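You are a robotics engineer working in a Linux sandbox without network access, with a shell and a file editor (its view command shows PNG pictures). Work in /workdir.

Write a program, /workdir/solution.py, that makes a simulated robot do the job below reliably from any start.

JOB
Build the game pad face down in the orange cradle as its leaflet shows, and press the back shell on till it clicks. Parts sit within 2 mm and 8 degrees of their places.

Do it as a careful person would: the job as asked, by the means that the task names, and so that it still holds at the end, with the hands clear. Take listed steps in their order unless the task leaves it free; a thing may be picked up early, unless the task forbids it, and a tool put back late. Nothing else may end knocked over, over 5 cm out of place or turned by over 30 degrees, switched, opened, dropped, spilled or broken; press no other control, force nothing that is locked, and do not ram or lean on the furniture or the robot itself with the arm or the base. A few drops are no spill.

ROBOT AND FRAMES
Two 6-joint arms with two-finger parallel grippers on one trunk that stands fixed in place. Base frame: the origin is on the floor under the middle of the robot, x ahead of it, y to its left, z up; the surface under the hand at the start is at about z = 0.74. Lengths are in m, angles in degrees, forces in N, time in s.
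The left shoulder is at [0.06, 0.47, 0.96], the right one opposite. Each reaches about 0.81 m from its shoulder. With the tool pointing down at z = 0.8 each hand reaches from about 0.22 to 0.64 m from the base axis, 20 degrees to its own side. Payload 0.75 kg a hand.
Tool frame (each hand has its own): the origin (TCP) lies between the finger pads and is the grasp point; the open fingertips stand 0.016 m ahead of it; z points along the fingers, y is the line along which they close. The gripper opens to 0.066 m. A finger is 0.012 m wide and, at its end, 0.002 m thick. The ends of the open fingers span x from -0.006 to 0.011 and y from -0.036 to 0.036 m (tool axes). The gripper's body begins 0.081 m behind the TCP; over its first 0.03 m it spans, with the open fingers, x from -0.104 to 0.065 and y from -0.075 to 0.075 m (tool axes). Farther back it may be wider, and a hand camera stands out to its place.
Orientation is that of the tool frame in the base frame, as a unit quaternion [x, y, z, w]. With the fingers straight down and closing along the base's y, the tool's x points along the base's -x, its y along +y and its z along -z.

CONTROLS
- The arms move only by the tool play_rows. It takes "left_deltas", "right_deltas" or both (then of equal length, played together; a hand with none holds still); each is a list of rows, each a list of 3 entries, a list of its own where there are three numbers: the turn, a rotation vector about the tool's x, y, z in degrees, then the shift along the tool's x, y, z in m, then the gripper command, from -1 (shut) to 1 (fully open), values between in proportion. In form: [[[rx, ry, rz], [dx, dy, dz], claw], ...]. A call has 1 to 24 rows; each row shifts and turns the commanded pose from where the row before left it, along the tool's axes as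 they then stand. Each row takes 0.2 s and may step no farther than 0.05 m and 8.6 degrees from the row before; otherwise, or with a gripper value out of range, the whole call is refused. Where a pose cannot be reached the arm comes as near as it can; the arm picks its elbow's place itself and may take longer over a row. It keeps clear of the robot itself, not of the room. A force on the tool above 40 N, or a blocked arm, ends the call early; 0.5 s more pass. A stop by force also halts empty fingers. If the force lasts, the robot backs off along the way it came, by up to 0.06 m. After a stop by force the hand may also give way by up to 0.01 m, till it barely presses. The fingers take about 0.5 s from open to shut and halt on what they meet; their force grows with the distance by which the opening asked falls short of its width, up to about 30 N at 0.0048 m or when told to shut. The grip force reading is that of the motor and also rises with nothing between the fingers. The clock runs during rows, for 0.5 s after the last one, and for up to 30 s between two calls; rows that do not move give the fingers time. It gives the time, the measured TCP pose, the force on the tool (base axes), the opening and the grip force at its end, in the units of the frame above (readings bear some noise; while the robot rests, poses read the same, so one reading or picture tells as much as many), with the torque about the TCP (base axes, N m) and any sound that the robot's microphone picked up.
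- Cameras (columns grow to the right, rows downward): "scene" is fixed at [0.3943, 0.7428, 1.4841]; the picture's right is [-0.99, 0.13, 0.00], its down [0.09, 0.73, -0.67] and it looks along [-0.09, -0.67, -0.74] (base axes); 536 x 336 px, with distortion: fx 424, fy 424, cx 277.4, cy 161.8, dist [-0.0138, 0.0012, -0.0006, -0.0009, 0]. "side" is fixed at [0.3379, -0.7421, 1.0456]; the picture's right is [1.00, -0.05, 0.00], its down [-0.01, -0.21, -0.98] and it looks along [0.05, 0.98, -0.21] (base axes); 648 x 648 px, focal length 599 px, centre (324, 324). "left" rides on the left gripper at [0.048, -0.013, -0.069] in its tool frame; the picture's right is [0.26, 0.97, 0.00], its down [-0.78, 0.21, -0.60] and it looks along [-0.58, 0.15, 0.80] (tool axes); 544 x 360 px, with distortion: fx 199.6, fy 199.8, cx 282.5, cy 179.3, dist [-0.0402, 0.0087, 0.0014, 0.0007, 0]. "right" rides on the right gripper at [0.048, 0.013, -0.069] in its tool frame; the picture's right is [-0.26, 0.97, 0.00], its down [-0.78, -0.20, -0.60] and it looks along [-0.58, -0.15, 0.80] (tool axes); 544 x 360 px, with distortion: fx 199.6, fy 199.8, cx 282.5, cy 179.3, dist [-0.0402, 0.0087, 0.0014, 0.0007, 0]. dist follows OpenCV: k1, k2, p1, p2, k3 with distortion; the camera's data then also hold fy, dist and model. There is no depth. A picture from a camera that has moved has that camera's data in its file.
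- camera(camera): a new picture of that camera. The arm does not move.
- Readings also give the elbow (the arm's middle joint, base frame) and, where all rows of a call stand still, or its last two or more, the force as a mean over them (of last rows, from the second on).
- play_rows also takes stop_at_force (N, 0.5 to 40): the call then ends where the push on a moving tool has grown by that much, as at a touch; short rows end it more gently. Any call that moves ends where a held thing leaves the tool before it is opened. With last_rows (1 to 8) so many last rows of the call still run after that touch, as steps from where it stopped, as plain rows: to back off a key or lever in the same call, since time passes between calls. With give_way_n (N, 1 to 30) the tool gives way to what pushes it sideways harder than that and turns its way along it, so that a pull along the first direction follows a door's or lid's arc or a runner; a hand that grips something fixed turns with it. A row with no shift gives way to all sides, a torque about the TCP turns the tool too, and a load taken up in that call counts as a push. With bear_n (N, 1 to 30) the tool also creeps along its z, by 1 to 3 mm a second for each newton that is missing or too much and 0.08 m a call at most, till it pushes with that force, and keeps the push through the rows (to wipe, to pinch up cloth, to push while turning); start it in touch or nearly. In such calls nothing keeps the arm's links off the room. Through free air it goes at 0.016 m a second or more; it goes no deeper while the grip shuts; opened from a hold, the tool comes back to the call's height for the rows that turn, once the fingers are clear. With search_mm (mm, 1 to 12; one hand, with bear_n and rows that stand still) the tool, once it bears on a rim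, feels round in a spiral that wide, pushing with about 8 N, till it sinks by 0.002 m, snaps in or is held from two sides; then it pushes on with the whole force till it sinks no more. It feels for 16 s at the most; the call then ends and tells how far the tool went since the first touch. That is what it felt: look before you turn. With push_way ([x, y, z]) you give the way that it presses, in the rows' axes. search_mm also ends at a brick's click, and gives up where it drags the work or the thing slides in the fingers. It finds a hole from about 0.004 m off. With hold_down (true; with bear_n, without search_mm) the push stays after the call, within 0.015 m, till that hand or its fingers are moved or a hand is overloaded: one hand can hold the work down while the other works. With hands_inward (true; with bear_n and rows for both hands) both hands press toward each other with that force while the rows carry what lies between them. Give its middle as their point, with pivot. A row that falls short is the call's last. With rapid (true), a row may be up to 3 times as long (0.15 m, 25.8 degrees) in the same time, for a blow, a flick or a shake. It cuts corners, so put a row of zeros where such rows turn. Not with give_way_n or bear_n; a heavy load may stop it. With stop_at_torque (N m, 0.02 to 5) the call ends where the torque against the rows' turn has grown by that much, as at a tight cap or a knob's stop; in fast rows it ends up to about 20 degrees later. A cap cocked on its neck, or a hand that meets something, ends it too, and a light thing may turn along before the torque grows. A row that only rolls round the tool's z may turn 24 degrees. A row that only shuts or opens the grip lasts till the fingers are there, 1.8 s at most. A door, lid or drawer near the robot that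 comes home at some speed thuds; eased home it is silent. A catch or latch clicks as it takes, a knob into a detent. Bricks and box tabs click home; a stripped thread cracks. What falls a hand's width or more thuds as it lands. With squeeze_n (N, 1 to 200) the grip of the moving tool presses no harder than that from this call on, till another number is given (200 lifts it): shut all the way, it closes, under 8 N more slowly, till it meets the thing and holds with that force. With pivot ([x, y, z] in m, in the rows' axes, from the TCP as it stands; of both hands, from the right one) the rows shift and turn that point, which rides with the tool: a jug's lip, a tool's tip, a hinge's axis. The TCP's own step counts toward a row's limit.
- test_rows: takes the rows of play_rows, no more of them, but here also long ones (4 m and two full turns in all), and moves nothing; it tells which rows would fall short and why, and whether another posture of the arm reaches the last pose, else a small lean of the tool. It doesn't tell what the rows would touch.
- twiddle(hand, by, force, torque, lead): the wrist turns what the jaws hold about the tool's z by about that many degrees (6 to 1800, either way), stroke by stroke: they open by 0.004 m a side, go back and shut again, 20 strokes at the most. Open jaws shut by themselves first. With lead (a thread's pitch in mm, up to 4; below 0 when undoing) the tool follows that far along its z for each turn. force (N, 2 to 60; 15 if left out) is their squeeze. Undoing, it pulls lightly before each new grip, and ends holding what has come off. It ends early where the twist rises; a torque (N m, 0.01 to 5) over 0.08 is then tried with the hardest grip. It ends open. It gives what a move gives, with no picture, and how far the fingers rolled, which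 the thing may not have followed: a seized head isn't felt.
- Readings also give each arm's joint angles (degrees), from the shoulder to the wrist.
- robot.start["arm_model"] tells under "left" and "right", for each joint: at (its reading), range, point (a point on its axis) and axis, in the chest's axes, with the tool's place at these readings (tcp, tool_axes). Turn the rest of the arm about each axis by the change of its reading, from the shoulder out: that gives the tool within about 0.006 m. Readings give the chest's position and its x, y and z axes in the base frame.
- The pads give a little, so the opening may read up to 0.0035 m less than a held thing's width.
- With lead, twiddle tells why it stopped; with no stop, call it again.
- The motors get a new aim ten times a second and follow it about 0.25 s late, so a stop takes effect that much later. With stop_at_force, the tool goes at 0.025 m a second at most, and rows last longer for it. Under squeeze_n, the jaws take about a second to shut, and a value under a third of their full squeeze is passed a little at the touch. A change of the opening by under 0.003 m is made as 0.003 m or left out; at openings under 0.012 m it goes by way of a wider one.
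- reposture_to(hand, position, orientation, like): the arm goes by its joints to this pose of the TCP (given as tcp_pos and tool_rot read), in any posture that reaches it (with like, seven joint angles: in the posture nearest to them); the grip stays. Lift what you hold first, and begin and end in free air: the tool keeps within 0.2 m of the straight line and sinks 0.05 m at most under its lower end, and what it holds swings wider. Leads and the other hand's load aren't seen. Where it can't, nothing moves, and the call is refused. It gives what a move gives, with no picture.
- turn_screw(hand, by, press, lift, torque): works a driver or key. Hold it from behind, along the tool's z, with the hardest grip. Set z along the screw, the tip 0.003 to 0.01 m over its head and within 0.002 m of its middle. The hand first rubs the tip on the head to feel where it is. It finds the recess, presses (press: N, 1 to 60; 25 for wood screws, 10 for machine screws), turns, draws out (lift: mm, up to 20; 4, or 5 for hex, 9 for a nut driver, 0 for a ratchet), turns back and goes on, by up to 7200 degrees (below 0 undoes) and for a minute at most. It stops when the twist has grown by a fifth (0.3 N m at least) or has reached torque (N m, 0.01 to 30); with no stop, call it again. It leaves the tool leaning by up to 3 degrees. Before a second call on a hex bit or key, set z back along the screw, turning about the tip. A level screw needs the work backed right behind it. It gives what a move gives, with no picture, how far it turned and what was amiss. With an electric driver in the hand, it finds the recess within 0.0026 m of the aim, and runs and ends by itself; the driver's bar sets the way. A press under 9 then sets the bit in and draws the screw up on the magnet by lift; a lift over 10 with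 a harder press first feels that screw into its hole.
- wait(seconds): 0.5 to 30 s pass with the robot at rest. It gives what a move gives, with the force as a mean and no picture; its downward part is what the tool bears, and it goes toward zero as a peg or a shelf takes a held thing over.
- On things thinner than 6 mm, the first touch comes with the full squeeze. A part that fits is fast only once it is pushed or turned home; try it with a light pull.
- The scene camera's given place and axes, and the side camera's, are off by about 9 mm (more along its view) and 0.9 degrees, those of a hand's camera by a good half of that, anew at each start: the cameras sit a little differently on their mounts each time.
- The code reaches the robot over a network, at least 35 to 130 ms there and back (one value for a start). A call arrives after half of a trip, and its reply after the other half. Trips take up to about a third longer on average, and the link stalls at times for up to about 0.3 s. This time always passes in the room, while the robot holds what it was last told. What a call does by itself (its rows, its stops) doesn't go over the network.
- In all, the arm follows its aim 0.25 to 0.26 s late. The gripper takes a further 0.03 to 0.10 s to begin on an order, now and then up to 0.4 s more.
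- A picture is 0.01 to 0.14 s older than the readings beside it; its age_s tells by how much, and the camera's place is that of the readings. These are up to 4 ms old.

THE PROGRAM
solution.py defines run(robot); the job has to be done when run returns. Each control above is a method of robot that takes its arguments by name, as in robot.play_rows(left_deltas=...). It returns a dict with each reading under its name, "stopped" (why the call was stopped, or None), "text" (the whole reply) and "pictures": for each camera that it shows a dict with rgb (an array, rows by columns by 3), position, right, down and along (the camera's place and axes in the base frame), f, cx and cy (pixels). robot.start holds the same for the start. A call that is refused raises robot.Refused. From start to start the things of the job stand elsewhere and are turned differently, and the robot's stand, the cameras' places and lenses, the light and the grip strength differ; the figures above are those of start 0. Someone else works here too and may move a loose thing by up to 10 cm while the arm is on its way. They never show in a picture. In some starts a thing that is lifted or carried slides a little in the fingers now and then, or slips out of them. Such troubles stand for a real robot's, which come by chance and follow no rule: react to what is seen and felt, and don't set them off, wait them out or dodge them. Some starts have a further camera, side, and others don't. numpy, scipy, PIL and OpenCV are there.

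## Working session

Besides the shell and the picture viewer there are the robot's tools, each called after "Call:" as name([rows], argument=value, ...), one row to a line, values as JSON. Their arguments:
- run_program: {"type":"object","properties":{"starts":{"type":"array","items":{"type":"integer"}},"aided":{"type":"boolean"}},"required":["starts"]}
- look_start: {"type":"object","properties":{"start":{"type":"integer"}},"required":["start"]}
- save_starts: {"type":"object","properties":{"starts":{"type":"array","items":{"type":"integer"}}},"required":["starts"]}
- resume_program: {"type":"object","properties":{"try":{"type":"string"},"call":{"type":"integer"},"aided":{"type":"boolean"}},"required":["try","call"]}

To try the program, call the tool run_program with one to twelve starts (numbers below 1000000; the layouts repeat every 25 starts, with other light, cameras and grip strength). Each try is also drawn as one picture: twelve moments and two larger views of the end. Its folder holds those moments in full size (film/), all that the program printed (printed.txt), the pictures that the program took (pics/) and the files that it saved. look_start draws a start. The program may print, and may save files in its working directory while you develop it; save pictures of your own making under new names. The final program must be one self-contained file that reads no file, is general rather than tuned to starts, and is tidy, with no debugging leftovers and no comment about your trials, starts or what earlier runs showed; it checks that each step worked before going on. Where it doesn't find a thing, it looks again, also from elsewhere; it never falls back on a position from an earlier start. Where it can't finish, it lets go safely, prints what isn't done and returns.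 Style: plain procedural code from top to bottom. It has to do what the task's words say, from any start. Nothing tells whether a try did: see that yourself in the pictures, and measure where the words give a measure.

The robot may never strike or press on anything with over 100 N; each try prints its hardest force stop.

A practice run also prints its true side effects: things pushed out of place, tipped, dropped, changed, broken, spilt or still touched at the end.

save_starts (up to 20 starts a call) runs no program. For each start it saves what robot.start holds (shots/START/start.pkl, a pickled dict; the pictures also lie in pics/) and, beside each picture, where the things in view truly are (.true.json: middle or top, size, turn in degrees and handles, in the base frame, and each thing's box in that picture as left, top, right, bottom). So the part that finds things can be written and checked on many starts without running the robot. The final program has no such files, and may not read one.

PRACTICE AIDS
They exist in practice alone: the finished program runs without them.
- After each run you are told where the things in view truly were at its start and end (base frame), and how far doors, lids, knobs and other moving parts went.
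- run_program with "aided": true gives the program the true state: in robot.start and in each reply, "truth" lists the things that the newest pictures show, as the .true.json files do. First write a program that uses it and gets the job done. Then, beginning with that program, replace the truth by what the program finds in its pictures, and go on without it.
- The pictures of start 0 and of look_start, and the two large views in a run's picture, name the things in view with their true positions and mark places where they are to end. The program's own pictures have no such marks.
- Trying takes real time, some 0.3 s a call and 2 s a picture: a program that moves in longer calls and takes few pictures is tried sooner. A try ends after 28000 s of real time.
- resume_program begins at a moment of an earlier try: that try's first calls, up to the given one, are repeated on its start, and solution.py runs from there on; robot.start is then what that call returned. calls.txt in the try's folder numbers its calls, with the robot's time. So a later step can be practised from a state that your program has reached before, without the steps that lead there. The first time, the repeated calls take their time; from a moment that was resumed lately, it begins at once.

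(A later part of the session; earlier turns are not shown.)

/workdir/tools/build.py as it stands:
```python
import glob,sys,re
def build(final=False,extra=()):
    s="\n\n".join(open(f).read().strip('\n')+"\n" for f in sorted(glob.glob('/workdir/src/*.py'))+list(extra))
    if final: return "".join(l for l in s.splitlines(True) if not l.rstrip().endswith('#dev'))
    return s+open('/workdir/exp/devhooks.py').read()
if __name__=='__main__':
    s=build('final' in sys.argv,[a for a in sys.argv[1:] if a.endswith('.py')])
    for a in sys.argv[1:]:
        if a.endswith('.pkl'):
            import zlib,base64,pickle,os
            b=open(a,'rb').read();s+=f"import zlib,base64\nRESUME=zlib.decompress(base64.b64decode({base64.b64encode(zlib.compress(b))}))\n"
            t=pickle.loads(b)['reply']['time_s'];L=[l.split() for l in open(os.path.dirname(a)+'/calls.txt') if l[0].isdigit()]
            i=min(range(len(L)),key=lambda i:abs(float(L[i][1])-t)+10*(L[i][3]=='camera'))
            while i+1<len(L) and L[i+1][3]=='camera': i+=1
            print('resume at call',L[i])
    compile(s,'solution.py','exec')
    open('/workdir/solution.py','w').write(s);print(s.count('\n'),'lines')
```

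```bash
cd /workdir && sed -n 186,350p src/i_job.py; sed -n 1,50p src/g_moving.py; sed -n 138,148p src/g_moving.py; sed -n 196,262p src/g_moving.py
```

```text
# ---------------------------------------------------------------- putting down

def watch_load(job, arm, part):
    """Look at the assembly and at how the held part sits in the fingers, where it may have slid."""
    view = look(job, arm)
    for mark in [other for other in job.parts if other.done and other.kind == "pad"] + [base_of(job, part)]:
        track(job, view, mark)
    loosen(job, part, grip_doubt(part.pose, (0.5, 1, 0.5), (0.15, 0.05, 0.15)))
    if not track(job, view, part):
        note("SLIPPED?", truth_of(part))  #dev
        slide = grip_doubt(part.pose, (2, 6, 2), (2, 0.2, 2))
        loosen(job, part, slide)
        if not track(job, view, part, 0.75, 0.42):
            loosen(job, part, -slide)


def tool_for(part, pose, height=0.0):
    """The tool pose that holds a part so many millimetres over a pose."""
    return shift(0, 0, height * MM) @ pose @ inverse(part.pose)


def pinch_cost(pose, points, heights):
    """A cost for a tool pose with things close beside both fingers, between which they may jam as they open."""
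    room = max(clearance(heights, apply(pose, points[side * points[:, 1] > 0])) for side in (1, -1))
    return 1.5 * max(0, 2.5 - room / MM)


def easiest_turn(job, arm, part, pose, limit):
    """Of the turns of a held part that look alike at this pose, the one of least strain; None if over the limit."""
    maps, points = obstacles(job, part), hand_points(min(arm.opening + LEAVING_GAPE, WIDEST))
    costs = []
    for turn in alike_turns(part):
        tool = tool_for(part, pose @ turn)
        cost = strain(arm, tool, points, maps)
        if cost < limit:
            cost += bad_luck(job, tool) + (part.kind == "key") * pinch_cost(tool, points, maps[1])
            costs.append((cost + 0.002 * norm(joints_for(arm.hand, tool) - arm.q), turn))
    return min(costs, key=lambda entry: entry[0], default=(0, None))[1]


def load_gauge(part, play, height):
    """Gauge for a held part: within play (mm) sideways at its ends, within height (mm), and about level."""
    half = part.size / 2 / MM
    tilts = np.minimum(np.degrees(1.2 / half[1::-1]), 2.5)
    return make_gauge(part.pose, np.r_[tilts, min(np.degrees(1.4 * play / half[0]), 4)], (play, play, height))


def lower(job, arm, part, aim):
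    """Lower a held part step by step. True if it has gone into its guides, False if something holds it up."""
    height = min(height_over(part, aim), part.gate + 0.5)
    while True:
        nudge(job, arm, tool_for(part, aim, max(height - 3, part.lowest)), touching=True)
        before, height = height, height_over(part, aim)
        note("   lower", to_twist(inverse(aim) @ where(part)) * _U, job.reply[arm.hand + "_contact_force"])  #dev
        if height < part.let_go + 0.5 or height > before - 1:
            return height < part.inside


def feel_gate(job, part, seat):
    """The held part has come to rest on its guides: that tells its height better than the pictures do."""
    pose, matrix = relative(job, base_of(job, part), part)
    matrix, miss = pose[2:3, :3] @ matrix[3:], seat[2, 3] + (part.gate - 0.2) * MM - pose[2, 3]
    if miss ** 2 < 9 * (matrix @ job.doubt @ matrix.T).item() + MM ** 2:
        information = np.eye(1) / (0.5 * MM) ** 2
        correct(job, matrix, information, information[0] * miss, 0)


def feed_in(job, arm, part, seat):
    """Line a held part up, lower it, and feel for its guides where it rests on them. True once it is in them."""
    base = base_of(job, part)
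    settle(job, arm, tool_for(part, where(base) @ seat, part.gate + 3), load_gauge(part, 1.5 * part.play, 2), 3)
    note("at gate", to_twist(inverse(where(base) @ seat) @ where(part)) * _U, truth_of(part))  #dev
    if lower(job, arm, part, where(base) @ seat):
        return True
    if part.kind == "key" or height_over(part, where(base) @ seat) > part.gate + 0.5:
        feel_gate(job, part, seat)
    aim, outward = where(base) @ seat, rot("z", arm.q[0])[:3, 0] * MM
    level = height_over(part, aim)
    for offset in (-0.7, -1.8, -0.5, 0.7, 1.9):
        rub(job, arm, tool_for(part, shift(*offset * outward) @ aim, level))
        note("   rub", to_twist(inverse(aim) @ where(part)) * _U, job.reply[arm.hand + "_contact_force"])  #dev
        if height_over(part, aim) < level - 0.8:
            if lower(job, arm, part, aim):
                return True
            level = height_over(part, aim)
    return False


def height_over(part, pose):
    return float(where(part)[2, 3] - pose[2, 3]) / MM


def let_go(job, arm, part, parent):
    """Open the fingers a little and draw the hand back. What stays caught on them is set back and freed."""
    attach(job, part, parent)
    low, opening = where(arm), arm.opening + LEAVING_GAPE + 0.5 * MM if arm.opening < 0.05 else WIDEST
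    for _ in range(3):
        set_jaws(job, arm, opening)
        if job.reply[arm.hand + "_gripper_force"] > 3.5:
            note("STILL SQUEEZING")  #dev
            set_jaws(job, arm, opening + 0.003)
        nudge(job, arm, shift(0, 0, 0.015) @ where(arm) @ shift(0, 0, -0.015))
        set_jaws(job, arm, WIDEST)
        if arm.opening > 0.05:
            return
        note("WEDGED", arm.opening)  #dev
        opening = arm.opening - 0.004
        nudge(job, arm, shift(0, 0, 0.003) @ low, touching=True)


def put_down(job, plan, part):
    """Set a held part down: at the planned spot, or at a free one near by, or else where it came from."""
    arm, spot = plan.arm, plan.start
    spots = sorted(free_spots(job, part, [yaw_of(where(part))]), key=lambda free: apart(free, where(part)))
    for choice in ([] if plan.spot is None else [plan.spot]) + spots[:200:10]:
        turn = easiest_turn(job, arm, part, choice, 25 if choice is plan.spot else 8)
        if turn is not None:
            spot = choice @ turn
            break
    travel(job, arm, tool_for(part, spot, 12))
    watch_load(job, arm, part)
    nudge(job, arm, tool_for(part, spot, -1), touching=True)
    note("put down at", height_over(part, spot), truth_of(part))  #dev
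    let_go(job, arm, part, None)
    part.sure = False


def put_in(job, plan, part):
    """Bring a held part into its seat and let go of it there. False, still holding it, if it won't go in."""
    arm, base = plan.arm, base_of(job, part)

    def seating_turn():
        return easiest_turn(job, arm, part, shift(0, 0, part.let_go * MM) @ where(base) @ part.seat, plan.strain + 8)

    turn = seating_turn()
    if turn is None:
        return False
    seat = part.seat @ turn
    if part.size[0] > 0.1:
        aside = where(base)[:3, 1] * -0.045 * np.sign(where(base)[0, 1])
        travel(job, arm, shift(*aside) @ tool_for(part, where(base) @ seat, part.gate + 30))
        watch_load(job, arm, part)
        nudge(job, arm, tool_for(part, where(base) @ seat, part.gate + 20))
    else:
        travel(job, arm, tool_for(part, where(base) @ seat, part.gate + 22))
        watch_load(job, arm, part)
    for twist in (0, 1, -1, 0):
        twisted = seat @ rot("z", twist * np.degrees(2.4 * part.play * MM / max(part.size[0], 0.03)))
        nudge(job, arm, tool_for(part, where(base) @ twisted, part.gate + 7))
        watch_load(job, arm, part)
        if angle_between(part.pose, inverse(plan.grasp)) > 6 and seating_turn() is None:
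            break
        entered = feed_in(job, arm, part, twisted)
        if base is job.shell:
            loosen(job, base, variance((0, 0, 0.3), (0.5, 0.5, 0)))
        if entered:
            let_go(job, arm, part, base)
            return True
        nudge(job, arm, shift(0, 0, 0.005) @ where(arm), touching=True)
        loosen(job, part, grip_doubt(part.pose, (0.5, 3, 0.5), (0.3, 0.05, 0.3)))
    job.failed.append(where(base) @ seat @ plan.grasp)
    return False


def seen_in_place(job, view, part):

# ---------------------------------------------------------------- what the hands must keep clear of

STAND_FRONT, STAND_TOP = 0.175, 0.835


@cache
def hand_points(opening):
    """Points on the fingers and on the gripper's body, with its camera and room to draw back, in the tool's frame."""
    outline = ((52, -62), (66, -73), (68, -95), (68, -120), (64, -145), (40, -175), (0, -200),
               (-110, -170), (-110, -130), (-110, -88), (-70, -84))
    points = [[(x, y, -73) for x in (-35, 0, 35) for y in np.linspace(-78, 78, 7)],
              [(x, y, z) for x, z in outline for y in (-25, 0, 25)]]
    for side in (1, -1):
        rings = [at_height(*level) for level in finger_levels(opening, side)]
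        rings += [rings[-1] + share * (rings[-2] - rings[-1]) for share in (0.1, 0.2, 0.35, 0.5, 0.75)]
        points += rings + [(ring + np.roll(ring, 1, axis=0))[::2] / 2 for ring in rings]
    return np.vstack(points) * MM


def cells(points):
    return tuple(np.clip(np.rint((points[:, :2] - MAP_CORNER) / MM), 0, MAP_SIZE - 1).astype(int).T)


def height_map(job, without=None):
    """How high the robot's stand and the known parts reach over each square millimetre."""
    heights = np.full(MAP_SIZE, TABLE_Z, np.float32)
    heights[:int((STAND_FRONT - MAP_CORNER[0]) / MM)] = STAND_TOP
    lens = SimpleNamespace(focal=10 / MM, centre=np.array([110, 110]))
    for part in job.parts:
        if part.pose is not None and part is not without:
            row, column = np.clip(np.ravel(cells(where(part)[None, :3, 3])), 110, MAP_SIZE - 110)
            above = shift(*(MAP_CORNER + (row * MM, column * MM)), TABLE_Z + 10) @ rot("z", -90) @ DOWN
            near = render(lens, [(TARGET, part.mesh, inverse(above) @ where(part))], np.zeros(2), (220, 220)).near
            window = heights[row - 110:row + 110, column - 110:column + 110]
            np.maximum(window, TABLE_Z + 10 - 1 / np.maximum(near, 0.1), out=window)
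    return heights


def widened(heights, millimetres):
    return cv2.dilate(heights, np.ones((2 * millimetres + 1,) * 2, np.uint8))


def clearance(heights, points):
    return float(np.min(points[:, 2] - heights[cells(points)]))


# ---------------------------------------------------------------- moving the arms

# A joint stays put until its command leads it by sag + friction. Per joint (degrees): a constant, the sag per
    arm.command, arm.in_step = pose, True


def claw_for(opening):
    return float(np.clip(opening / 0.033 - 1, -1, 1))


def set_jaws(job, arm, opening, squeeze=200):
    arm.claw = claw_for(opening)
    play(job, arm, [arm.command], squeeze_n=squeeze)



def make_gauge(frame, degrees, millimetres):
    """Matrix that gives a twist of the tool a length over 1 where this frame in it strays by more than these."""
    return adjoint(inverse(frame)) / twist_scale(degrees, millimetres)[:, None]


def nudge(job, arm, goal, touching=False):
    """One short, straight move. Gives how far (mm) the fingertips have stayed above the goal."""
    wanted = motor_angles(arm, goal)
    slopes, (slack, band), step = joint_slopes(arm, wanted), friction(arm, wanted), wanted - arm.q
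    length = max(norm(slopes[3:] @ step) / 0.012, np.degrees(norm(slopes[:3] @ step)) / 4)
    shares = np.sin(np.linspace(0, np.pi / 2, int(1.5 * length) + 2)) if length > 0.25 else [1]
    ways = np.tanh(1.5 * step / np.linalg.norm(np.linalg.inv(slopes) * COMMAND_SCATTER, axis=1))
    play(job, arm, [forward(arm.hand, wanted + slack + ways * band + (share - 1) * step) for share in shares])
    short = (apply(where(arm), FINGERTIP) - apply(goal, FINGERTIP))[2] / MM
    if arm.in_step and not touching and short < 2:
        learn_friction(arm, ways)
    note("  nudge", step, "miss", (apply(where(arm), FINGERTIP) - apply(goal, FINGERTIP)) * 1e3)  #dev
    return short


def settle(job, arm, goal, gauge, tries):
    """Nudge the tool until it is at the goal, as near as the gauge asks. False if something holds it up."""
    held_up = 0
    for done in range(tries):
        if norm(gauge @ to_twist(inverse(goal) @ where(arm))) < 1 + 0.5 * done / tries:
            break
        held_up = held_up + 1 if nudge(job, arm, goal) > 2.5 else 0
        if held_up == 2 or not arm.in_step:
            return False
    return True


def pressing(arm):
    """The lead of the joints' commands, per metre of depth, with which the soft arm pushes straight down."""
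    fall = -where(arm)[2, :3] @ joint_slopes(arm, arm.q)[3:]
    return GIVE * fall / (GIVE * fall @ fall)


def rub(job, arm, goal):
    """Slide toward a tool pose while pressing down lightly and swinging from side to side."""
    press, (slack, band) = 2.5 * MM * pressing(arm), friction(arm, arm.q)
    path = np.linspace(arm.q, motor_angles(arm, goal), 9)
    path[1::2, 0] += np.degrees(1.7 * MM / norm(goal[:2, 3] - SHOULDER[arm.hand][:2])) * np.array([1, -1, 1, -1])
    ways, commands = np.sign(press), []
    for q, step in zip(path[1:], np.diff(path, axis=0)):
        ways = np.clip(ways + step / 0.01, -1, 1)
        commands.append(forward(arm.hand, q + slack + press + band * ways))
    play(job, arm, commands)
```

```bash
cd /workdir && sed -n 1,60p src/h_plan.py; grep -n "def front_shell" -A42 src/c_models.py | head -80; grep -n "def button" -A14 src/c_models.py | head -50
```

```text
# ---------------------------------------------------------------- choosing a hand and a grasp

LEANS = (0, 10, -10, 19, -19, 27, -27, 34, -34, 40, -40, 46, -46)
TOPPLED_LEANS = LEANS + tuple(range(54, 307, 14))
WIDEST, TAKING_GAPE, LEAVING_GAPE = 0.066, 0.008, 0.0035
RELAY_COST = 3


def tip_height(pose, opening=0.0):
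    """Height of the lowest corner of the fingertips."""
    return float(apply(pose, at_height(box(2 * FINGERTIP[0], opening, FINGERTIP[0]), FINGERTIP[2]))[:, 2].min())


def foot_of(part):
    return float(apply(where(part), part.mesh.start)[:, 2].min())


def is_toppled(part):
    return tilt_of(where(part)) > (30 if part.kind == "key" else 55)


def make_grasp(pose, width, cost, seating_cost=np.inf, gape=TAKING_GAPE):
    """The tool's pose in a part's frame, the width gripped, the costs, and how much wider the fingers open."""
    return SimpleNamespace(pose=pose, width=width, cost=cost, seating_cost=seating_cost, gape=gape)


def biting(depth):
    """The tool pose whose fingertips have come from above and passed the origin by this much."""
    return DOWN @ shift(*depth * UP - FINGERTIP)


def usual_grasps(part):
    """Holds from above. For seating, those cost more that hide a key's stem or open against the shell's wall."""
    grasps = []
    for (x, y, z, turn, width), lean in product(part.grips, TOPPLED_LEANS if is_toppled(part) else LEANS):
        off_centre = (x / 35) ** 2 + ((y - part.grips[0][1]) / 12) ** 2 * (turn % 180 == 90)
        pose = shift(x * MM, y * MM, z * MM) @ rot("z", turn) @ rot("y", lean) @ biting(part.bite * MM)
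        hidden_stem = (part.name == "direction key") * min(max(lean + 10, 0) / 7, 3)
        at_wall = 8 * (part.kind == "pad" and turn % 180 == 0)
        grasps.append(make_grasp(shift(0, 0, max(0, part.floor * MM - tip_height(pose))) @ pose, width * MM, off_centre,
                                 hidden_stem + at_wall + (wrap(lean) / (29 if part.kind == "key" else 34)) ** 4))
    return grasps


def toppled_grasps(key):
    """A toppled key may also be taken by its stem, by one arm of a cross-shaped stem, or by its two ends."""
    grasps, stem = [], np.ptp(key.mesh.start[key.mesh.start[:, 2] == 0], axis=0)
    for lean in range(90, 271, 15):
        holds = [(0, 0, stem[1]), (0, 90, stem[0])][key.turns > 2:]
        holds += [(0.011 * np.sign(181 - lean), 0, 0.0083)] * (key.name == "direction key")
        grasps += [make_grasp(shift(x, 0, 0.004) @ rot("z", turn) @ rot("y", lean) @ biting(0.0035), width, 2)
                   for x, turn, width in holds]
    middle = shift(*key.size * UP / 2)
    return grasps + [make_grasp(middle @ way @ biting(0.0035), key.size[2], 2) for way in edgewise(key)]


def edgewise(key):
    return [rot("x", side) @ rot("y", lean) for side in (90, -90) for lean in range(0, 360 // key.turns, 15)]

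19:def front_shell_faces(ring_colours):
20-    inside = rounded(159.1, 49.1, 8.4)
21-    round_holes = [circle(12, x, y) for x, y in BUTTON_HOLES]
22-    menu_holes = [box(12.45, 6.05, x, -11) for x in (-9.5, 9.5)]
23-    cross_holes = [cross(26.7, 9.7, 45)]
24-    faces = (slab("navy", rounded(168, 58.1, 12.9), 0, 14, [inside])
25-             + slab("navy", rounded(162.2, 52.3, 10), 14, 16.6, [inside])
26-             + slab("navy", inside, 0, 3, round_holes + menu_holes + cross_holes)
27-             + slab("navy", rounded(38, 38, 1.5, -45), 3, 8.9, round_holes)
28-             + slab("navy", rounded(38, 12, 1.5, 0, -11), 3, 8.9, menu_holes)
29-             + slab("navy", rounded(32, 32, 1.5, 45), 3, 8.9, cross_holes))
30-    for colour, (x, y), hole in zip(ring_colours, BUTTON_HOLES, round_holes):
31-        faces += slab(colour, circle(17.7, x, y), 8.9, 9.1, [hole])
32-    for x, y in ((45, 19), (45, -19), (-45, 19), (-45, -19), (12, 3), (-12, 3)):
33-        faces += pin(x, y, 5.6, 11.5, 3.15, 12.3, 16.1)
34-    return faces + pin(72, 6, 8, 16.1, 4, 21, 23) + pin(-72, 6, 8, 16.1, 4, 21, 23)
35-
36-
37-def guide(length, width, x, y, outward):
38-    """A block of the cradle with its inner top edge cut away."""
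39-    foot, (dx, dy) = box(length, width, x, y), 2.5 * np.array(outward)
40-    top = box(length - abs(dx), width - abs(dy), x + dx / 2, y + dy / 2)
41-    return loft("cradle", [(foot, 5), (foot, 14.3), (top, 17.4)])
42-
43-
44-def cradle_faces():
45-    faces = slab("cradle", rounded(200, 84, 6), 0, 5)
46-    for end in (-1, 1):
47-        faces += slab("cradle", box(18, 58, 75 * end), 5, 11) + slab("cradle", box(6, 6.6, 0, 25.6 * end), 5, 11)
48-        faces += guide(7, 28, 88 * end, 0, (end, 0))
49-        for side in (-1, 1):
50-            faces += slab("steel", circle(5.6, 93.1 * end, 34 * side, 16), 5, 6.2)
51-            faces += guide(16, 7, 64.1 * end, 33 * side, (0, side))
52-    return faces
53-
54-
55-def key_faces(colour, stem, flange, stem_length, height):
56-    return slab(colour, stem, 0, stem_length) + slab(colour, flange, stem_length, height)
57-
58-
59-def button_faces(colour):
60-    """Glare makes the white button look wider than the others."""
61-    glare = 0.4 * (colour == "white")
59:def button_faces(colour):
60-    """Glare makes the white button look wider than the others."""
61-    glare = 0.4 * (colour == "white")
62-    return key_faces(colour, circle(11.1 + glare), circle(15.2 + glare), 12.4, 14.4)
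63-
64-
65-def pad_faces(colour, length, width, holes, domes):
66-    faces = slab(colour, rounded(length, width, 3), 0, 2, [circle(3.7, x, y, 12) for x, y in holes])
67-    for x, y in domes:
68-        faces += loft(colour, [(circle(11.4, x, y, 16), 2), (circle(5.8, x, y, 16), 3.95)])
69-        faces += slab("black", circle(4.8, x, y, 12), 3.95, 4.1)
70-    return faces
71-
72-
73-def board_faces():
```

```bash
cd /workdir; cat > exp/peek2.py <<'EOF'
def run(robot):
    r = robot.start
    print(r["time_s"], r["right_gripper_width"], r["right_gripper_force"], r["right_tcp_pos"], r["right_tool_rot"], r["right_contact_force"])
    print([l for l in r.get("text", "").split("\n") if "ound" in l or "thud" in l or "click" in l])
    t = robot.camera(camera="right")["truth"]
    print([(x["name"][:9], [round(c * 1e3, 1) for c in x["centre"]], x["tilt"]) for x in t if x["name"] in ("front shell", "pad button", "menu key", "direction key")])
    robot.camera(camera="side")
EOF
cp exp/peek2.py solution.py
```

```text
(no output)
```

Call:
resume_program(try="065_start917", call=307, aided=true)

```text
start 917: the program ran to its end; ended at 438 s after 2 calls; force stops 0; side effects: pad purple is still touched; picture: runs/066_start917/film.png
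truly, at the start (base frame, m): front shell middle [0.345, 0.008, 0.752], turned 88.0 degrees; direction key middle [0.415, 0.051, 0.747], turned -64.0 degrees; pad button middle [0.554, 0.041, 0.747], turned 30.0 degrees; pad button middle [0.555, 0.004, 0.747], turned 176.0 degrees; pad button middle [0.261, -0.288, 0.747], turned 32.0 degrees; pad button middle [0.57, -0.041, 0.747], turned -125.0 degrees; menu key middle [0.47, 0.153, 0.747], turned 139.0 degrees; menu key middle [0.414, -0.083, 0.747], turned -144.0 degrees; direction contact pad middle [0.363, 0.147, 0.742], turned -88.0 degrees; button contact pad middle [0.271, 0.01, 0.749], turned -90.0 degrees; menu contact pad middle [0.35, -0.128, 0.742], turned -106.0 degrees; pad circuit board middle [0.26, -0.181, 0.753], turned -89.0 degrees; back shell middle [0.406, -0.232, 0.748], turned -150.0 degrees; clock oscillator middle [0.415, -0.375, 0.751], turned -90.0 degrees; program chip middle [0.47, -0.375, 0.749], turned -90.0 degrees; relay middle [0.415, -0.44, 0.758], turned -90.0 degrees
truly, at the end (base frame, m): front shell middle [0.463, -0.065, 0.763], turned -90.0 degrees; direction key middle [0.454, -0.128, 0.767], turned 6.0 degrees; pad button middle [0.474, -0.009, 0.755], turned 83.0 degrees; pad button middle [0.474, -0.03, 0.755], turned -159.0 degrees; pad button middle [0.453, -0.009, 0.755], turned 164.0 degrees; pad button middle [0.454, -0.029, 0.764], turned -94.0 degrees; menu key middle [0.337, -0.107, 0.745], turned 31.0 degrees; menu key middle [0.325, -0.178, 0.744], turned 150.0 degrees; direction contact pad middle [0.363, 0.147, 0.742], turned -88.0 degrees; button contact pad middle [0.271, 0.01, 0.749], turned -90.0 degrees; menu contact pad middle [0.35, -0.128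, 0.742], turned -106.0 degrees; pad circuit board middle [0.26, -0.181, 0.753], turned -89.0 degrees; back shell middle [0.406, -0.232, 0.748], turned -150.0 degrees; leaflet middle [0.723, -0.061, 0.873], turned -89.0 degrees; contact cleaner can middle [0.283, 0.615, 0.792], turned -90.0 degrees; pink cloth middle [0.466, 0.383, 0.759], its own corners [[0.438, 0.344, 0.741], [0.393, 0.415, 0.76], [0.396, 0.357, 0.757], [0.597, 0.319, 0.757]], 23% lying open
437.8 0.0137 33.1 [0.4544, -0.0376, 0.7778] [0.688, 0.723, 0.037, -0.046] [-2.4, -2.7, 2.1]
[]
[('front she', [463.0, -65.0, 763.0], 0), ('direction', [454.0, -129.0, 767.0], 156), ('pad butto', [474.0, -10.0, 755.0], 0), ('pad butto', [474.0, -30.0, 755.0], 0), ('pad butto', [453.0, -10.0, 755.0], 0), ('pad butto', [454.0, -29.0, 764.0], 5), ('menu key', [337.0, -107.0, 745.0], 92), ('menu key', [325.0, -178.0, 744.0], 80)]
```

Call:
resume_program(try="065_start917", call=308, aided=true)

```text
start 917: the program ran to its end; ended at 439 s after 2 calls; force stops 0; side effects: none; picture: runs/067_start917/film.png
truly, at the start (base frame, m): front shell middle [0.345, 0.008, 0.752], turned 88.0 degrees; direction key middle [0.415, 0.051, 0.747], turned -64.0 degrees; pad button middle [0.554, 0.041, 0.747], turned 30.0 degrees; pad button middle [0.555, 0.004, 0.747], turned 176.0 degrees; pad button middle [0.261, -0.288, 0.747], turned 32.0 degrees; pad button middle [0.57, -0.041, 0.747], turned -125.0 degrees; menu key middle [0.47, 0.153, 0.747], turned 139.0 degrees; menu key middle [0.414, -0.083, 0.747], turned -144.0 degrees; direction contact pad middle [0.363, 0.147, 0.742], turned -88.0 degrees; button contact pad middle [0.271, 0.01, 0.749], turned -90.0 degrees; menu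 contact pad middle [0.35, -0.128, 0.742], turned -106.0 degrees; pad circuit board middle [0.26, -0.181, 0.753], turned -89.0 degrees; back shell middle [0.406, -0.232, 0.748], turned -150.0 degrees; clock oscillator middle [0.415, -0.375, 0.751], turned -90.0 degrees; program chip middle [0.47, -0.375, 0.749], turned -90.0 degrees; relay middle [0.415, -0.44, 0.758], turned -90.0 degrees
truly, at the end (base frame, m): front shell middle [0.463, -0.065, 0.763], turned -90.0 degrees; direction key middle [0.454, -0.128, 0.767], turned 6.0 degrees; pad button middle [0.473, -0.009, 0.755], turned 83.0 degrees; pad button middle [0.473, -0.03, 0.755], turned -159.0 degrees; pad button middle [0.453, -0.009, 0.755], turned 164.0 degrees; pad button middle [0.453, -0.03, 0.755], turned -92.0 degrees; menu key middle [0.337, -0.107, 0.745], turned 31.0 degrees; menu key middle [0.325, -0.178, 0.744], turned 150.0 degrees; direction contact pad middle [0.363, 0.147, 0.742], turned -88.0 degrees; button contact pad middle [0.271, 0.01, 0.749], turned -90.0 degrees; menu contact pad middle [0.35, -0.128, 0.742], turned -106.0 degrees; pad circuit board middle [0.26, -0.181, 0.753], turned -89.0 degrees; back shell middle [0.406, -0.232, 0.748], turned -150.0 degrees; leaflet middle [0.723, -0.061, 0.873], turned -89.0 degrees; contact cleaner can middle [0.283, 0.615, 0.792], turned -90.0 degrees; pink cloth middle [0.466, 0.383, 0.759], its own corners [[0.438, 0.344, 0.741], [0.393, 0.415, 0.76], [0.396, 0.357, 0.757], [0.597, 0.319, 0.757]], 23% lying open
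439.1 0.0176 0.1 [0.4544, -0.0372, 0.7768] [0.688, 0.723, 0.037, -0.047] [-3.2, -3.8, 1.6]
[]
[('front she', [463.0, -65.0, 763.0], 0), ('direction', [454.0, -128.0, 767.0], 156), ('pad butto', [473.0, -9.0, 755.0], 0), ('pad butto', [473.0, -30.0, 755.0], 0), ('pad butto', [453.0, -9.0, 755.0], 0), ('pad butto', [453.0, -30.0, 755.0], 0), ('menu key', [337.0, -107.0, 745.0], 92), ('menu key', [325.0, -178.0, 744.0], 80)]
```

Call:
resume_program(try="065_start917", call=309, aided=true)

```text
start 917: the program ran to its end; ended at 441 s after 2 calls; force stops 0; side effects: none; picture: runs/068_start917/film.png
truly, at the start (base frame, m): front shell middle [0.345, 0.008, 0.752], turned 88.0 degrees; direction key middle [0.415, 0.051, 0.747], turned -64.0 degrees; pad button middle [0.554, 0.041, 0.747], turned 30.0 degrees; pad button middle [0.555, 0.004, 0.747], turned 176.0 degrees; pad button middle [0.261, -0.288, 0.747], turned 32.0 degrees; pad button middle [0.57, -0.041, 0.747], turned -125.0 degrees; menu key middle [0.47, 0.153, 0.747], turned 139.0 degrees; menu key middle [0.414, -0.083, 0.747], turned -144.0 degrees; direction contact pad middle [0.363, 0.147, 0.742], turned -88.0 degrees; button contact pad middle [0.271, 0.01, 0.749], turned -90.0 degrees; menu contact pad middle [0.35, -0.128, 0.742], turned -106.0 degrees; pad circuit board middle [0.26, -0.181, 0.753], turned -89.0 degrees; back shell middle [0.406, -0.232, 0.748], turned -150.0 degrees; clock oscillator middle [0.415, -0.375, 0.751], turned -90.0 degrees; program chip middle [0.47, -0.375, 0.749], turned -90.0 degrees; relay middle [0.415, -0.44, 0.758], turned -90.0 degrees
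truly, at the end (base frame, m): front shell middle [0.463, -0.065, 0.763], turned -90.0 degrees; direction key middle [0.454, -0.128, 0.767], turned 6.0 degrees; pad button middle [0.473, -0.009, 0.755], turned 83.0 degrees; pad button middle [0.473, -0.03, 0.755], turned -159.0 degrees; pad button middle [0.453, -0.009, 0.755], turned 164.0 degrees; pad button middle [0.453, -0.03, 0.755], turned -92.0 degrees; menu key middle [0.337, -0.107, 0.745], turned 31.0 degrees; menu key middle [0.325, -0.178, 0.744], turned 150.0 degrees; direction contact pad middle [0.363, 0.147, 0.742], turned -88.0 degrees; button contact pad middle [0.271, 0.01, 0.749], turned -90.0 degrees; menu contact pad middle [0.35, -0.128, 0.742], turned -106.0 degrees; pad circuit board middle [0.26, -0.181, 0.753], turned -89.0 degrees; back shell middle [0.406, -0.232, 0.748], turned -150.0 degrees; leaflet middle [0.723, -0.061, 0.873], turned -89.0 degrees; contact cleaner can middle [0.283, 0.615, 0.792], turned -90.0 degrees; pink cloth middle [0.466, 0.383, 0.759], its own corners [[0.438, 0.344, 0.741], [0.393, 0.415, 0.76], [0.396, 0.357, 0.757], [0.597, 0.319, 0.757]], 23% lying open
440.8 0.0176 0.0 [0.4544, -0.0408, 0.8063] [0.688, 0.723, 0.035, -0.046] [1.5, 1.9, -1.4]
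[]
[('front she', [463.0, -65.0, 763.0], 0), ('direction', [454.0, -128.0, 767.0], 156), ('pad butto', [473.0, -9.0, 755.0], 0), ('pad butto', [473.0, -30.0, 755.0], 0), ('pad butto', [453.0, -9.0, 755.0], 0), ('pad butto', [453.0, -30.0, 755.0], 0), ('menu key', [337.0, -107.0, 745.0], 92), ('menu key', [325.0, -178.0, 744.0], 80)]
```

Call:
resume_program(try="065_start917", call=306, aided=true)

```text
start 917: the program ran to its end; ended at 437 s after 2 calls; force stops 0; side effects: pad purple is still touched; picture: runs/069_start917/film.png
truly, at the start (base frame, m): front shell middle [0.345, 0.008, 0.752], turned 88.0 degrees; direction key middle [0.415, 0.051, 0.747], turned -64.0 degrees; pad button middle [0.554, 0.041, 0.747], turned 30.0 degrees; pad button middle [0.555, 0.004, 0.747], turned 176.0 degrees; pad button middle [0.261, -0.288, 0.747], turned 32.0 degrees; pad button middle [0.57, -0.041, 0.747], turned -125.0 degrees; menu key middle [0.47, 0.153, 0.747], turned 139.0 degrees; menu key middle [0.414, -0.083, 0.747], turned -144.0 degrees; direction contact pad middle [0.363, 0.147, 0.742], turned -88.0 degrees; button contact pad middle [0.271, 0.01, 0.749], turned -90.0 degrees; menu contact pad middle [0.35, -0.128, 0.742], turned -106.0 degrees; pad circuit board middle [0.26, -0.181, 0.753], turned -89.0 degrees; back shell middle [0.406, -0.232, 0.748], turned -150.0 degrees; clock oscillator middle [0.415, -0.375, 0.751], turned -90.0 degrees; program chip middle [0.47, -0.375, 0.749], turned -90.0 degrees; relay middle [0.415, -0.44, 0.758], turned -90.0 degrees
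truly, at the end (base frame, m): front shell middle [0.463, -0.065, 0.763], turned -90.0 degrees; direction key middle [0.453, -0.129, 0.767], turned 6.0 degrees; pad button middle [0.473, -0.01, 0.755], turned 83.0 degrees; pad button middle [0.473, -0.03, 0.755], turned -159.0 degrees; pad button middle [0.453, -0.01, 0.755], turned 164.0 degrees; pad button middle [0.453, -0.03, 0.765], turned -94.0 degrees; menu key middle [0.337, -0.107, 0.745], turned 31.0 degrees; menu key middle [0.325, -0.178, 0.744], turned 150.0 degrees; direction contact pad middle [0.363, 0.147, 0.742], turned -88.0 degrees; button contact pad middle [0.271, 0.01, 0.749], turned -90.0 degrees; menu contact pad middle [0.35, -0.128, 0.742], turned -106.0 degrees; pad circuit board middle [0.26, -0.181, 0.753], turned -89.0 degrees; back shell middle [0.406, -0.232, 0.748], turned -150.0 degrees; leaflet middle [0.723, -0.061, 0.873], turned -89.0 degrees; contact cleaner can middle [0.283, 0.615, 0.792], turned -90.0 degrees; pink cloth middle [0.466, 0.383, 0.759], its own corners [[0.438, 0.344, 0.741], [0.393, 0.415, 0.76], [0.396, 0.357, 0.757], [0.597, 0.319, 0.757]], 23% lying open
436.9 0.0137 33.1 [0.4536, -0.0384, 0.7791] [0.688, 0.723, 0.034, -0.047] [-5.3, -5.5, 2.1]
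[]
[('front she', [463.0, -65.0, 763.0], 0), ('direction', [453.0, -129.0, 767.0], 156), ('pad butto', [473.0, -10.0, 755.0], 0), ('pad butto', [473.0, -30.0, 755.0], 0), ('pad butto', [453.0, -10.0, 755.0], 0), ('pad butto', [453.0, -30.0, 765.0], 5), ('menu key', [337.0, -107.0, 745.0], 92), ('menu key', [325.0, -178.0, 744.0], 80)]
```

Call:
resume_program(try="065_start917", call=305, aided=true)

```text
start 917: the program ran to its end; ended at 436 s after 2 calls; force stops 0; side effects: pad purple is still touched; picture: runs/070_start917/film.png
truly, at the start (base frame, m): front shell middle [0.345, 0.008, 0.752], turned 88.0 degrees; direction key middle [0.415, 0.051, 0.747], turned -64.0 degrees; pad button middle [0.554, 0.041, 0.747], turned 30.0 degrees; pad button middle [0.555, 0.004, 0.747], turned 176.0 degrees; pad button middle [0.261, -0.288, 0.747], turned 32.0 degrees; pad button middle [0.57, -0.041, 0.747], turned -125.0 degrees; menu key middle [0.47, 0.153, 0.747], turned 139.0 degrees; menu key middle [0.414, -0.083, 0.747], turned -144.0 degrees; direction contact pad middle [0.363, 0.147, 0.742], turned -88.0 degrees; button contact pad middle [0.271, 0.01, 0.749], turned -90.0 degrees; menu contact pad middle [0.35, -0.128, 0.742], turned -106.0 degrees; pad circuit board middle [0.26, -0.181, 0.753], turned -89.0 degrees; back shell middle [0.406, -0.232, 0.748], turned -150.0 degrees; clock oscillator middle [0.415, -0.375, 0.751], turned -90.0 degrees; program chip middle [0.47, -0.375, 0.749], turned -90.0 degrees; relay middle [0.415, -0.44, 0.758], turned -90.0 degrees
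truly, at the end (base frame, m): front shell middle [0.463, -0.065, 0.763], turned -90.0 degrees; direction key middle [0.453, -0.128, 0.767], turned 7.0 degrees; pad button middle [0.473, -0.01, 0.755], turned 83.0 degrees; pad button middle [0.473, -0.03, 0.755], turned -159.0 degrees; pad button middle [0.453, -0.009, 0.755], turned 164.0 degrees; pad button middle [0.453, -0.03, 0.772], turned -94.0 degrees; menu key middle [0.337, -0.107, 0.745], turned 31.0 degrees; menu key middle [0.325, -0.178, 0.744], turned 150.0 degrees; direction contact pad middle [0.363, 0.147, 0.742], turned -88.0 degrees; button contact pad middle [0.271, 0.01, 0.749], turned -90.0 degrees; menu contact pad middle [0.35, -0.128, 0.742], turned -106.0 degrees; pad circuit board middle [0.26, -0.181, 0.753], turned -89.0 degrees; back shell middle [0.406, -0.232, 0.748], turned -150.0 degrees; leaflet middle [0.723, -0.061, 0.873], turned -89.0 degrees; contact cleaner can middle [0.283, 0.615, 0.792], turned -90.0 degrees; pink cloth middle [0.466, 0.383, 0.759], its own corners [[0.438, 0.344, 0.741], [0.393, 0.415, 0.76], [0.396, 0.357, 0.757], [0.597, 0.319, 0.757]], 23% lying open
435.9 0.0137 33.1 [0.4536, -0.0384, 0.7857] [0.688, 0.724, 0.035, -0.047] [-5.9, -5.6, 1.7]
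[]
[('front she', [463.0, -65.0, 763.0], 0), ('direction', [453.0, -128.0, 767.0], 156), ('pad butto', [473.0, -10.0, 755.0], 0), ('pad butto', [473.0, -30.0, 755.0], 0), ('pad butto', [453.0, -9.0, 755.0], 0), ('pad butto', [453.0, -30.0, 772.0], 5), ('menu key', [337.0, -107.0, 745.0], 92), ('menu key', [325.0, -178.0, 744.0], 80)]
```

```bash
cd /workdir && ls runs/069_start917/pics runs/070_start917/pics | tr '\n' ' '; python tools/mont.py v/m917b.png 3 2.2 crop=170,40,400,200 gam=0.7 runs/070_start917/pics/*[1-9]_right.png runs/069_start917/pics/*[1-9]_right.png runs/066_start917/pics/*[1-9]_right.png runs/067_start917/pics/*[1-9]_right.png runs/068_start917/pics/*[1-9]_right.png; grep -n "gate" src/c_models.py src/e_belief.py | cut -c1-200
```

```text
runs/069_start917/pics: 349_right.json 349_right.png 350_side.json 350_side.png  runs/070_start917/pics: 348_right.json 348_right.png 349_side.json 349_side.png src/c_models.py:101:# part's foot; play: how well it is lined up over its guides. Heights over the seat: it meets the guides at gate,
src/c_models.py:105:    "shell": dict(bite=4, floor=3, play=1.0, gate=6.4, inside=3.5, let_go=0.8, lowest=-1.2, squeeze=25),
src/c_models.py:106:    "key": dict(bite=3.5, floor=5, play=0.5, gate=12.4, inside=9.6, let_go=7.7, lowest=6.8, squeeze=30),
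src/c_models.py:107:    "pad": dict(bite=2.5, floor=-1.5, play=0.7, gate=4.6, inside=2.8, let_go=1.5, lowest=-0.5, squeeze=10),
src/c_models.py:108:    "board": dict(bite=3, floor=3.5, play=0.7, gate=6.9, inside=3.5, let_go=1, lowest=-1, squeeze=20),
src/c_models.py:109:    "lid": dict(bite=4, floor=4, play=0.5, gate=2.6, inside=1.9, let_go=1.3, lowest=-0.7, squeeze=25),
src/c_models.py:132:                    gate=11.4, inside=8.4) for name, x in (("first menu key", -9.5), ("second menu key", 9.5))],[ WARN:0@0.025] global loadsave.cpp:275 findDecoder imread_('runs/066_start917/pics/*[1-9]_right.png'): can't open/read file: check file path/integrity
Traceback (most recent call last):
  File "/workdir/tools/mont.py", line 13, in <module>
    if crop: im=im[crop[1]:crop[3],crop[0]:crop[2]]
                ~~^^^^^^^^^^^^^^^^^^^^^^^^^^^^^^^^^
TypeError: 'NoneType' object is not subscriptable
```

View /workdir/v/m917b.png

```text
The path /workdir/v/m917b.png does not exist. Please provide a valid path.
```

```bash
cd /workdir && cat > tools/pic2call.py <<'EOF'
import sys,glob,os
run=sys.argv[1]
pics=sorted(int(os.path.basename(f).split('_')[0]) for f in glob.glob(f'runs/{run}/pics/*.png'))
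pics=[p for p in pics if p]
calls=[l.split() for l in open(f'runs/{run}/calls.txt')]
cams=[int(c[0]) for c in calls if c[3]=='camera']
print(len(pics),len(cams))
m=dict(zip(pics,cams))
a,b=m[int(sys.argv[2])],m[int(sys.argv[3])]
print('; '.join(f"{c[0]} {c[3][:4]} {float(c[1])-float(p[1]):.1f}" for p,c in zip(calls[a-2:b],calls[a-1:b])))
EOF
python tools/pic2call.py 065_start917 308 318
```

```text
180 180
269 came 0.2; 270 play 1.3; 271 play 0.8; 272 play 1.1; 273 play 0.8; 274 play 1.3; 275 play 0.9; 276 play 1.6; 277 play 1.1; 278 play 1.9; 279 came 0.1
```

Call:
resume_program(try="065_start917", call=273, aided=true)

```text
start 917: the program ran to its end; ended at 384 s after 2 calls; force stops 0; side effects: pad purple is still touched; pad front is still touched; picture: runs/071_start917/film.png
truly, at the start (base frame, m): front shell middle [0.345, 0.008, 0.752], turned 88.0 degrees; direction key middle [0.415, 0.051, 0.747], turned -64.0 degrees; pad button middle [0.554, 0.041, 0.747], turned 30.0 degrees; pad button middle [0.555, 0.004, 0.747], turned 176.0 degrees; pad button middle [0.261, -0.288, 0.747], turned 32.0 degrees; pad button middle [0.57, -0.041, 0.747], turned -125.0 degrees; menu key middle [0.47, 0.153, 0.747], turned 139.0 degrees; menu key middle [0.414, -0.083, 0.747], turned -144.0 degrees; direction contact pad middle [0.363, 0.147, 0.742], turned -88.0 degrees; button contact pad middle [0.271, 0.01, 0.749], turned -90.0 degrees; menu contact pad middle [0.35, -0.128, 0.742], turned -106.0 degrees; pad circuit board middle [0.26, -0.181, 0.753], turned -89.0 degrees; back shell middle [0.406, -0.232, 0.748], turned -150.0 degrees; clock oscillator middle [0.415, -0.375, 0.751], turned -90.0 degrees; program chip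 middle [0.47, -0.375, 0.749], turned -90.0 degrees; relay middle [0.415, -0.44, 0.758], turned -90.0 degrees
truly, at the end (base frame, m): front shell middle [0.463, -0.065, 0.763], turned -90.0 degrees; direction key middle [0.463, -0.11, 0.755], turned -90.0 degrees; pad button middle [0.473, -0.01, 0.755], turned 7.0 degrees; pad button middle [0.473, -0.03, 0.755], turned -176.0 degrees; pad button middle [0.453, -0.01, 0.755], turned 172.0 degrees; pad button middle [0.453, -0.03, 0.762], turned -143.0 degrees; menu key middle [0.452, -0.075, 0.755], turned 88.0 degrees; menu key middle [0.452, -0.056, 0.755], turned -90.0 degrees; direction contact pad middle [0.363, 0.147, 0.742], turned -88.0 degrees; button contact pad middle [0.271, 0.01, 0.749], turned -90.0 degrees; menu contact pad middle [0.35, -0.128, 0.742], turned -106.0 degrees; pad circuit board middle [0.26, -0.181, 0.753], turned -89.0 degrees; back shell middle [0.406, -0.232, 0.748], turned -150.0 degrees; leaflet middle [0.723, -0.061, 0.873], turned -89.0 degrees; contact cleaner can middle [0.283, 0.615, 0.792], turned -90.0 degrees; pink cloth middle [0.466, 0.383, 0.759], its own corners [[0.438, 0.344, 0.741], [0.393, 0.415, 0.76], [0.396, 0.357, 0.757], [0.597, 0.319, 0.757]], 23% lying open
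383.9 0.0137 33.1 [0.4486, -0.0304, 0.7783] [0.963, 0.012, 0.268, 0.015] [-1.7, -3.0, 2.8]
[]
[('front she', [463.0, -65.0, 763.0], 0), ('direction', [463.0, -110.0, 755.0], 0), ('pad butto', [473.0, -10.0, 755.0], 0), ('pad butto', [473.0, -30.0, 755.0], 0), ('pad butto', [453.0, -10.0, 755.0], 0), ('pad butto', [453.0, -30.0, 762.0], 3), ('menu key', [452.0, -75.0, 755.0], 0), ('menu key', [452.0, -56.0, 755.0], 0)]
```

Call:
resume_program(try="065_start917", call=275, aided=true)

```text
start 917: the program ran to its end; ended at 386 s after 2 calls; force stops 0; side effects: pad white is still touched; picture: runs/072_start917/film.png
truly, at the start (base frame, m): front shell middle [0.345, 0.008, 0.752], turned 88.0 degrees; direction key middle [0.415, 0.051, 0.747], turned -64.0 degrees; pad button middle [0.554, 0.041, 0.747], turned 30.0 degrees; pad button middle [0.555, 0.004, 0.747], turned 176.0 degrees; pad button middle [0.261, -0.288, 0.747], turned 32.0 degrees; pad button middle [0.57, -0.041, 0.747], turned -125.0 degrees; menu key middle [0.47, 0.153, 0.747], turned 139.0 degrees; menu key middle [0.414, -0.083, 0.747], turned -144.0 degrees; direction contact pad middle [0.363, 0.147, 0.742], turned -88.0 degrees; button contact pad middle [0.271, 0.01, 0.749], turned -90.0 degrees; menu contact pad middle [0.35, -0.128, 0.742], turned -106.0 degrees; pad circuit board middle [0.26, -0.181, 0.753], turned -89.0 degrees; back shell middle [0.406, -0.232, 0.748], turned -150.0 degrees; clock oscillator middle [0.415, -0.375, 0.751], turned -90.0 degrees; program chip middle [0.47, -0.375, 0.749], turned -90.0 degrees; relay middle [0.415, -0.44, 0.758], turned -90.0 degrees
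truly, at the end (base frame, m): front shell middle [0.463, -0.065, 0.765], turned -89.0 degrees; direction key middle [0.455, -0.125, 0.771], turned 13.0 degrees; pad button middle [0.473, -0.01, 0.756], turned 85.0 degrees; pad button middle [0.473, -0.031, 0.757], turned -164.0 degrees; pad button middle [0.453, -0.01, 0.759], turned 157.0 degrees; pad button middle [0.451, -0.031, 0.764], turned -9.0 degrees; menu key middle [0.337, -0.107, 0.745], turned 31.0 degrees; menu key middle [0.325, -0.178, 0.744], turned 150.0 degrees; direction contact pad middle [0.363, 0.147, 0.742], turned -88.0 degrees; button contact pad middle [0.271, 0.01, 0.749], turned -90.0 degrees; menu contact pad middle [0.35, -0.128, 0.742], turned -106.0 degrees; pad circuit board middle [0.26, -0.181, 0.753], turned -89.0 degrees; back shell middle [0.406, -0.232, 0.748], turned -150.0 degrees; leaflet middle [0.723, -0.061, 0.873], turned -89.0 degrees; contact cleaner can middle [0.283, 0.615, 0.792], turned -90.0 degrees; pink cloth middle [0.466, 0.383, 0.759], its own corners [[0.438, 0.344, 0.741], [0.393, 0.415, 0.76], [0.396, 0.357, 0.757], [0.597, 0.319, 0.757]], 23% lying open
386.1 0.0191 4.7 [0.4483, -0.0302, 0.7778] [0.963, 0.013, 0.268, 0.015] [-1.8, -3.8, 3.0]
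[]
[('front she', [463.0, -65.0, 765.0], 2), ('direction', [455.0, -125.0, 771.0], 178), ('pad butto', [473.0, -10.0, 756.0], 2), ('pad butto', [473.0, -31.0, 757.0], 2), ('pad butto', [453.0, -10.0, 756.0], 2), ('pad butto', [451.0, -31.0, 764.0], 30), ('menu key', [337.0, -107.0, 745.0], 92)]
```

```bash
cd /workdir; python tools/mont.py v/m917b.png 2 3.0 crop=170,40,400,200 gam=0.7 runs/071_start917/pics/*_right.png runs/072_start917/pics/*_right.png; sed -n 76,126p src/h_plan.py; sed -n 191,225p src/h_plan.py; grep -n "def finger_levels" -B6 -A16 src/*.py | cut -d- -f3- | cut -c1-140
```

```text
    return grasps


def obstacles(job, part):
    """Height maps: of what is known, of that with a slope round it, and of a heap on all but the bare mat."""
    stumps = cv2.morphologyEx(np.uint8(job.stumps), cv2.MORPH_OPEN, np.ones((3, 3), np.uint8))
    known = np.maximum(height_map(job, part), np.float32(TABLE_Z + STUMP_HEIGHT * stumps))
    unknown = ~job.bare & (widened(height_map(job), 5) < TABLE_Z + MM)
    depth = cv2.distanceTransform(np.uint8(unknown), cv2.DIST_L2, 3)
    sloped = np.max([widened(known, reach) - 1.2 * MM * (reach - 1) for reach in range(1, 6)], axis=0)
    heap = widened(TABLE_Z + np.minimum(2 * MM * depth, 0.2), 4)
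    return widened(known - 2 * MM * (known < TABLE_Z + MM), 1), sloped, heap


def strain(arm, pose, points, maps):
    """How near a tool pose comes to the arm's limits and to obstacles; infinite if it can't be taken."""
    q = joints_for(arm.hand, pose)
    room = np.minimum(np.minimum(q, q - arm.errors[:6]) - JOINT_LOW, JOINT_HIGH - q + arm.errors[:6])
    if room.min() < 0:
        return np.inf
    points = apply(pose, points)
    hard, near, heap = (-clearance(heights, points) - 2 * MM for heights in maps)
    stand = np.hypot(*np.maximum(points[:, ::2] - (STAND_FRONT, STAND_TOP), 0).T).min()
    if hard > 0.01 or stand < 0.004:
        return np.inf
    joints = np.maximum(0, 1 - room / (10, 10, 35, 50, 25, 15)) ** 2 @ (1, 1, 5, 1, 2, 1)
    things = (hard > 0) * (12 + 3 * hard / MM) + np.clip(near / 0.003 + 0.7, 0, 2.5) + np.clip(heap / 0.01, 0, 3)
    return float(joints + things + max(0, 5 - stand / 0.003) + (tilt_of(DOWN @ pose) / 40) ** 2)


def bad_luck(job, pose):
    """A cost for a tool pose that is like those at which a look or a grasp has failed."""
    return sum(3 * np.exp(-(angle_between(pose, failed) / 30) ** 2 - (norm((pose - failed)[:3, 3]) / 0.015) ** 2)
               for failed in job.failed)


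def alike_turns(part):
    return [rot("z", turn) for turn in np.arange(part.turns) * 360 / part.turns]


def strains_at(job, part, pose, grasps, gape, maps):
    """Strain of each arm, with each grasp, at each of the part's equivalent turns."""
    turned, strains = pose @ np.array(alike_turns(part)), np.full((2, len(grasps), part.turns), np.inf)
    for choice, grasp in enumerate(grasps):
        points, tools = hand_points(min(grasp.width + min(gape, grasp.gape), WIDEST)), turned @ grasp.pose
        for turn in np.flatnonzero(tools[:, 2, 2] < -0.3):
            strains[:, choice, turn] = [strain(arm, tools[turn], points, maps) for arm in job.arms]
            strains[:, choice, turn] += bad_luck(job, tools[turn])
    return strains


def make_plan(job, part):
    """The hand and grasp that take a part to its seat or, if no one grasp does that well, to a spot in between."""
    grasps, maps, start = grasps_of(part), obstacles(job, part), where(part)
    seat = where(base_of(job, part)) @ shift(0, 0, part.let_go * MM) @ part.seat
    taking = strains_at(job, part, start, grasps, TAKING_GAPE, maps)
    for hand, choice, turn in np.argwhere(taking < np.inf):
        arm, pose = job.arms[hand], start @ rot("z", turn * 360 / part.turns) @ grasps[choice].pose
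        taking[hand, choice, turn] += 0.3 * arm.parked + 0.5 * np.sqrt(angle_between(where(arm), pose) / 180)
    seating = strains_at(job, part, seat, grasps, LEAVING_GAPE, maps).min(axis=2)
    holding = np.array([grasp.cost for grasp in grasps])
    first, last = taking.min(axis=2) + holding, seating + [grasp.seating_cost for grasp in grasps]
    best, best_spot = first + last, None
    if best.min() > first.min() + (last + holding).min() + RELAY_COST + 0.5:
        costs, spot = best_relay(job, part, seat, grasps, maps, first, last + holding)
        if costs.min() < best.min():
            best, best_spot = costs, spot
    if best.min() == np.inf:
        return None
    hand, choice = np.unravel_index(best.argmin(), best.shape)
    grasp, turn = grasps[choice], alike_turns(part)[taking[hand, choice].argmin()]
    note("plan", part.name, HANDS[hand], f"w{grasp.width*1e3:.1f} g{grasp.gape*1e3:.0f} c{grasp.cost:.1f}", "lean", round(tilt_of(DOWN @ grasp.pose)), "tilt", round(tilt_of(start)), "cost", best.min(), "spot", None if best_spot is None else (best_spot[:2, 3], round(tilt_of(best_spot))), "q", joints_for(HANDS[hand], start @ turn @ grasp.pose).round())  #dev
    return SimpleNamespace(arm=job.arms[hand], grasp=turn @ grasp.pose, width=grasp.width, start=start,
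                           opening=grasp.width + grasp.gape, spot=best_spot, strain=seating[hand, choice])



def back_shell_faces():
    outline = rounded(168, 58, 12.8)
    return loft("charcoal", [(outline, 0), (outline, 16), (rounded(167.6, 57.6, 12.8), 16.8)])


src/c_models.py:84:def finger_levels(opening, side):
    """Cross sections of one finger in the tool's frame, from its root to its tip."""
    sections = ((-68, -26, 24, 7, 27), (-51, -23, 30, 6, 25), (-40, -19.5, 28, 5.3, 21), (-30, -15.5, 20, 4.4, 18),
                (-20, -13.04, 17.12, 3.49, 14.1), (16.46, 0, 9.87, -0.06, 1.69))
    return [(box(front - rear, thick, (front + rear) / 2, side * (opening / MM / 2 + gap + thick / 2)), z)
            for z, rear, front, gap, thick in sections]


def finger_mesh(opening):
    faces = []
    for side in (1, -1):
        levels = finger_levels(opening, side)
        faces += loft("finger", levels[-2:]) + loft("vague", levels[:-1])
    return make_mesh(faces)


# Lengths in mm. bite: how far the fingertips pass the point gripped; floor: the lowest they may come, over the
```

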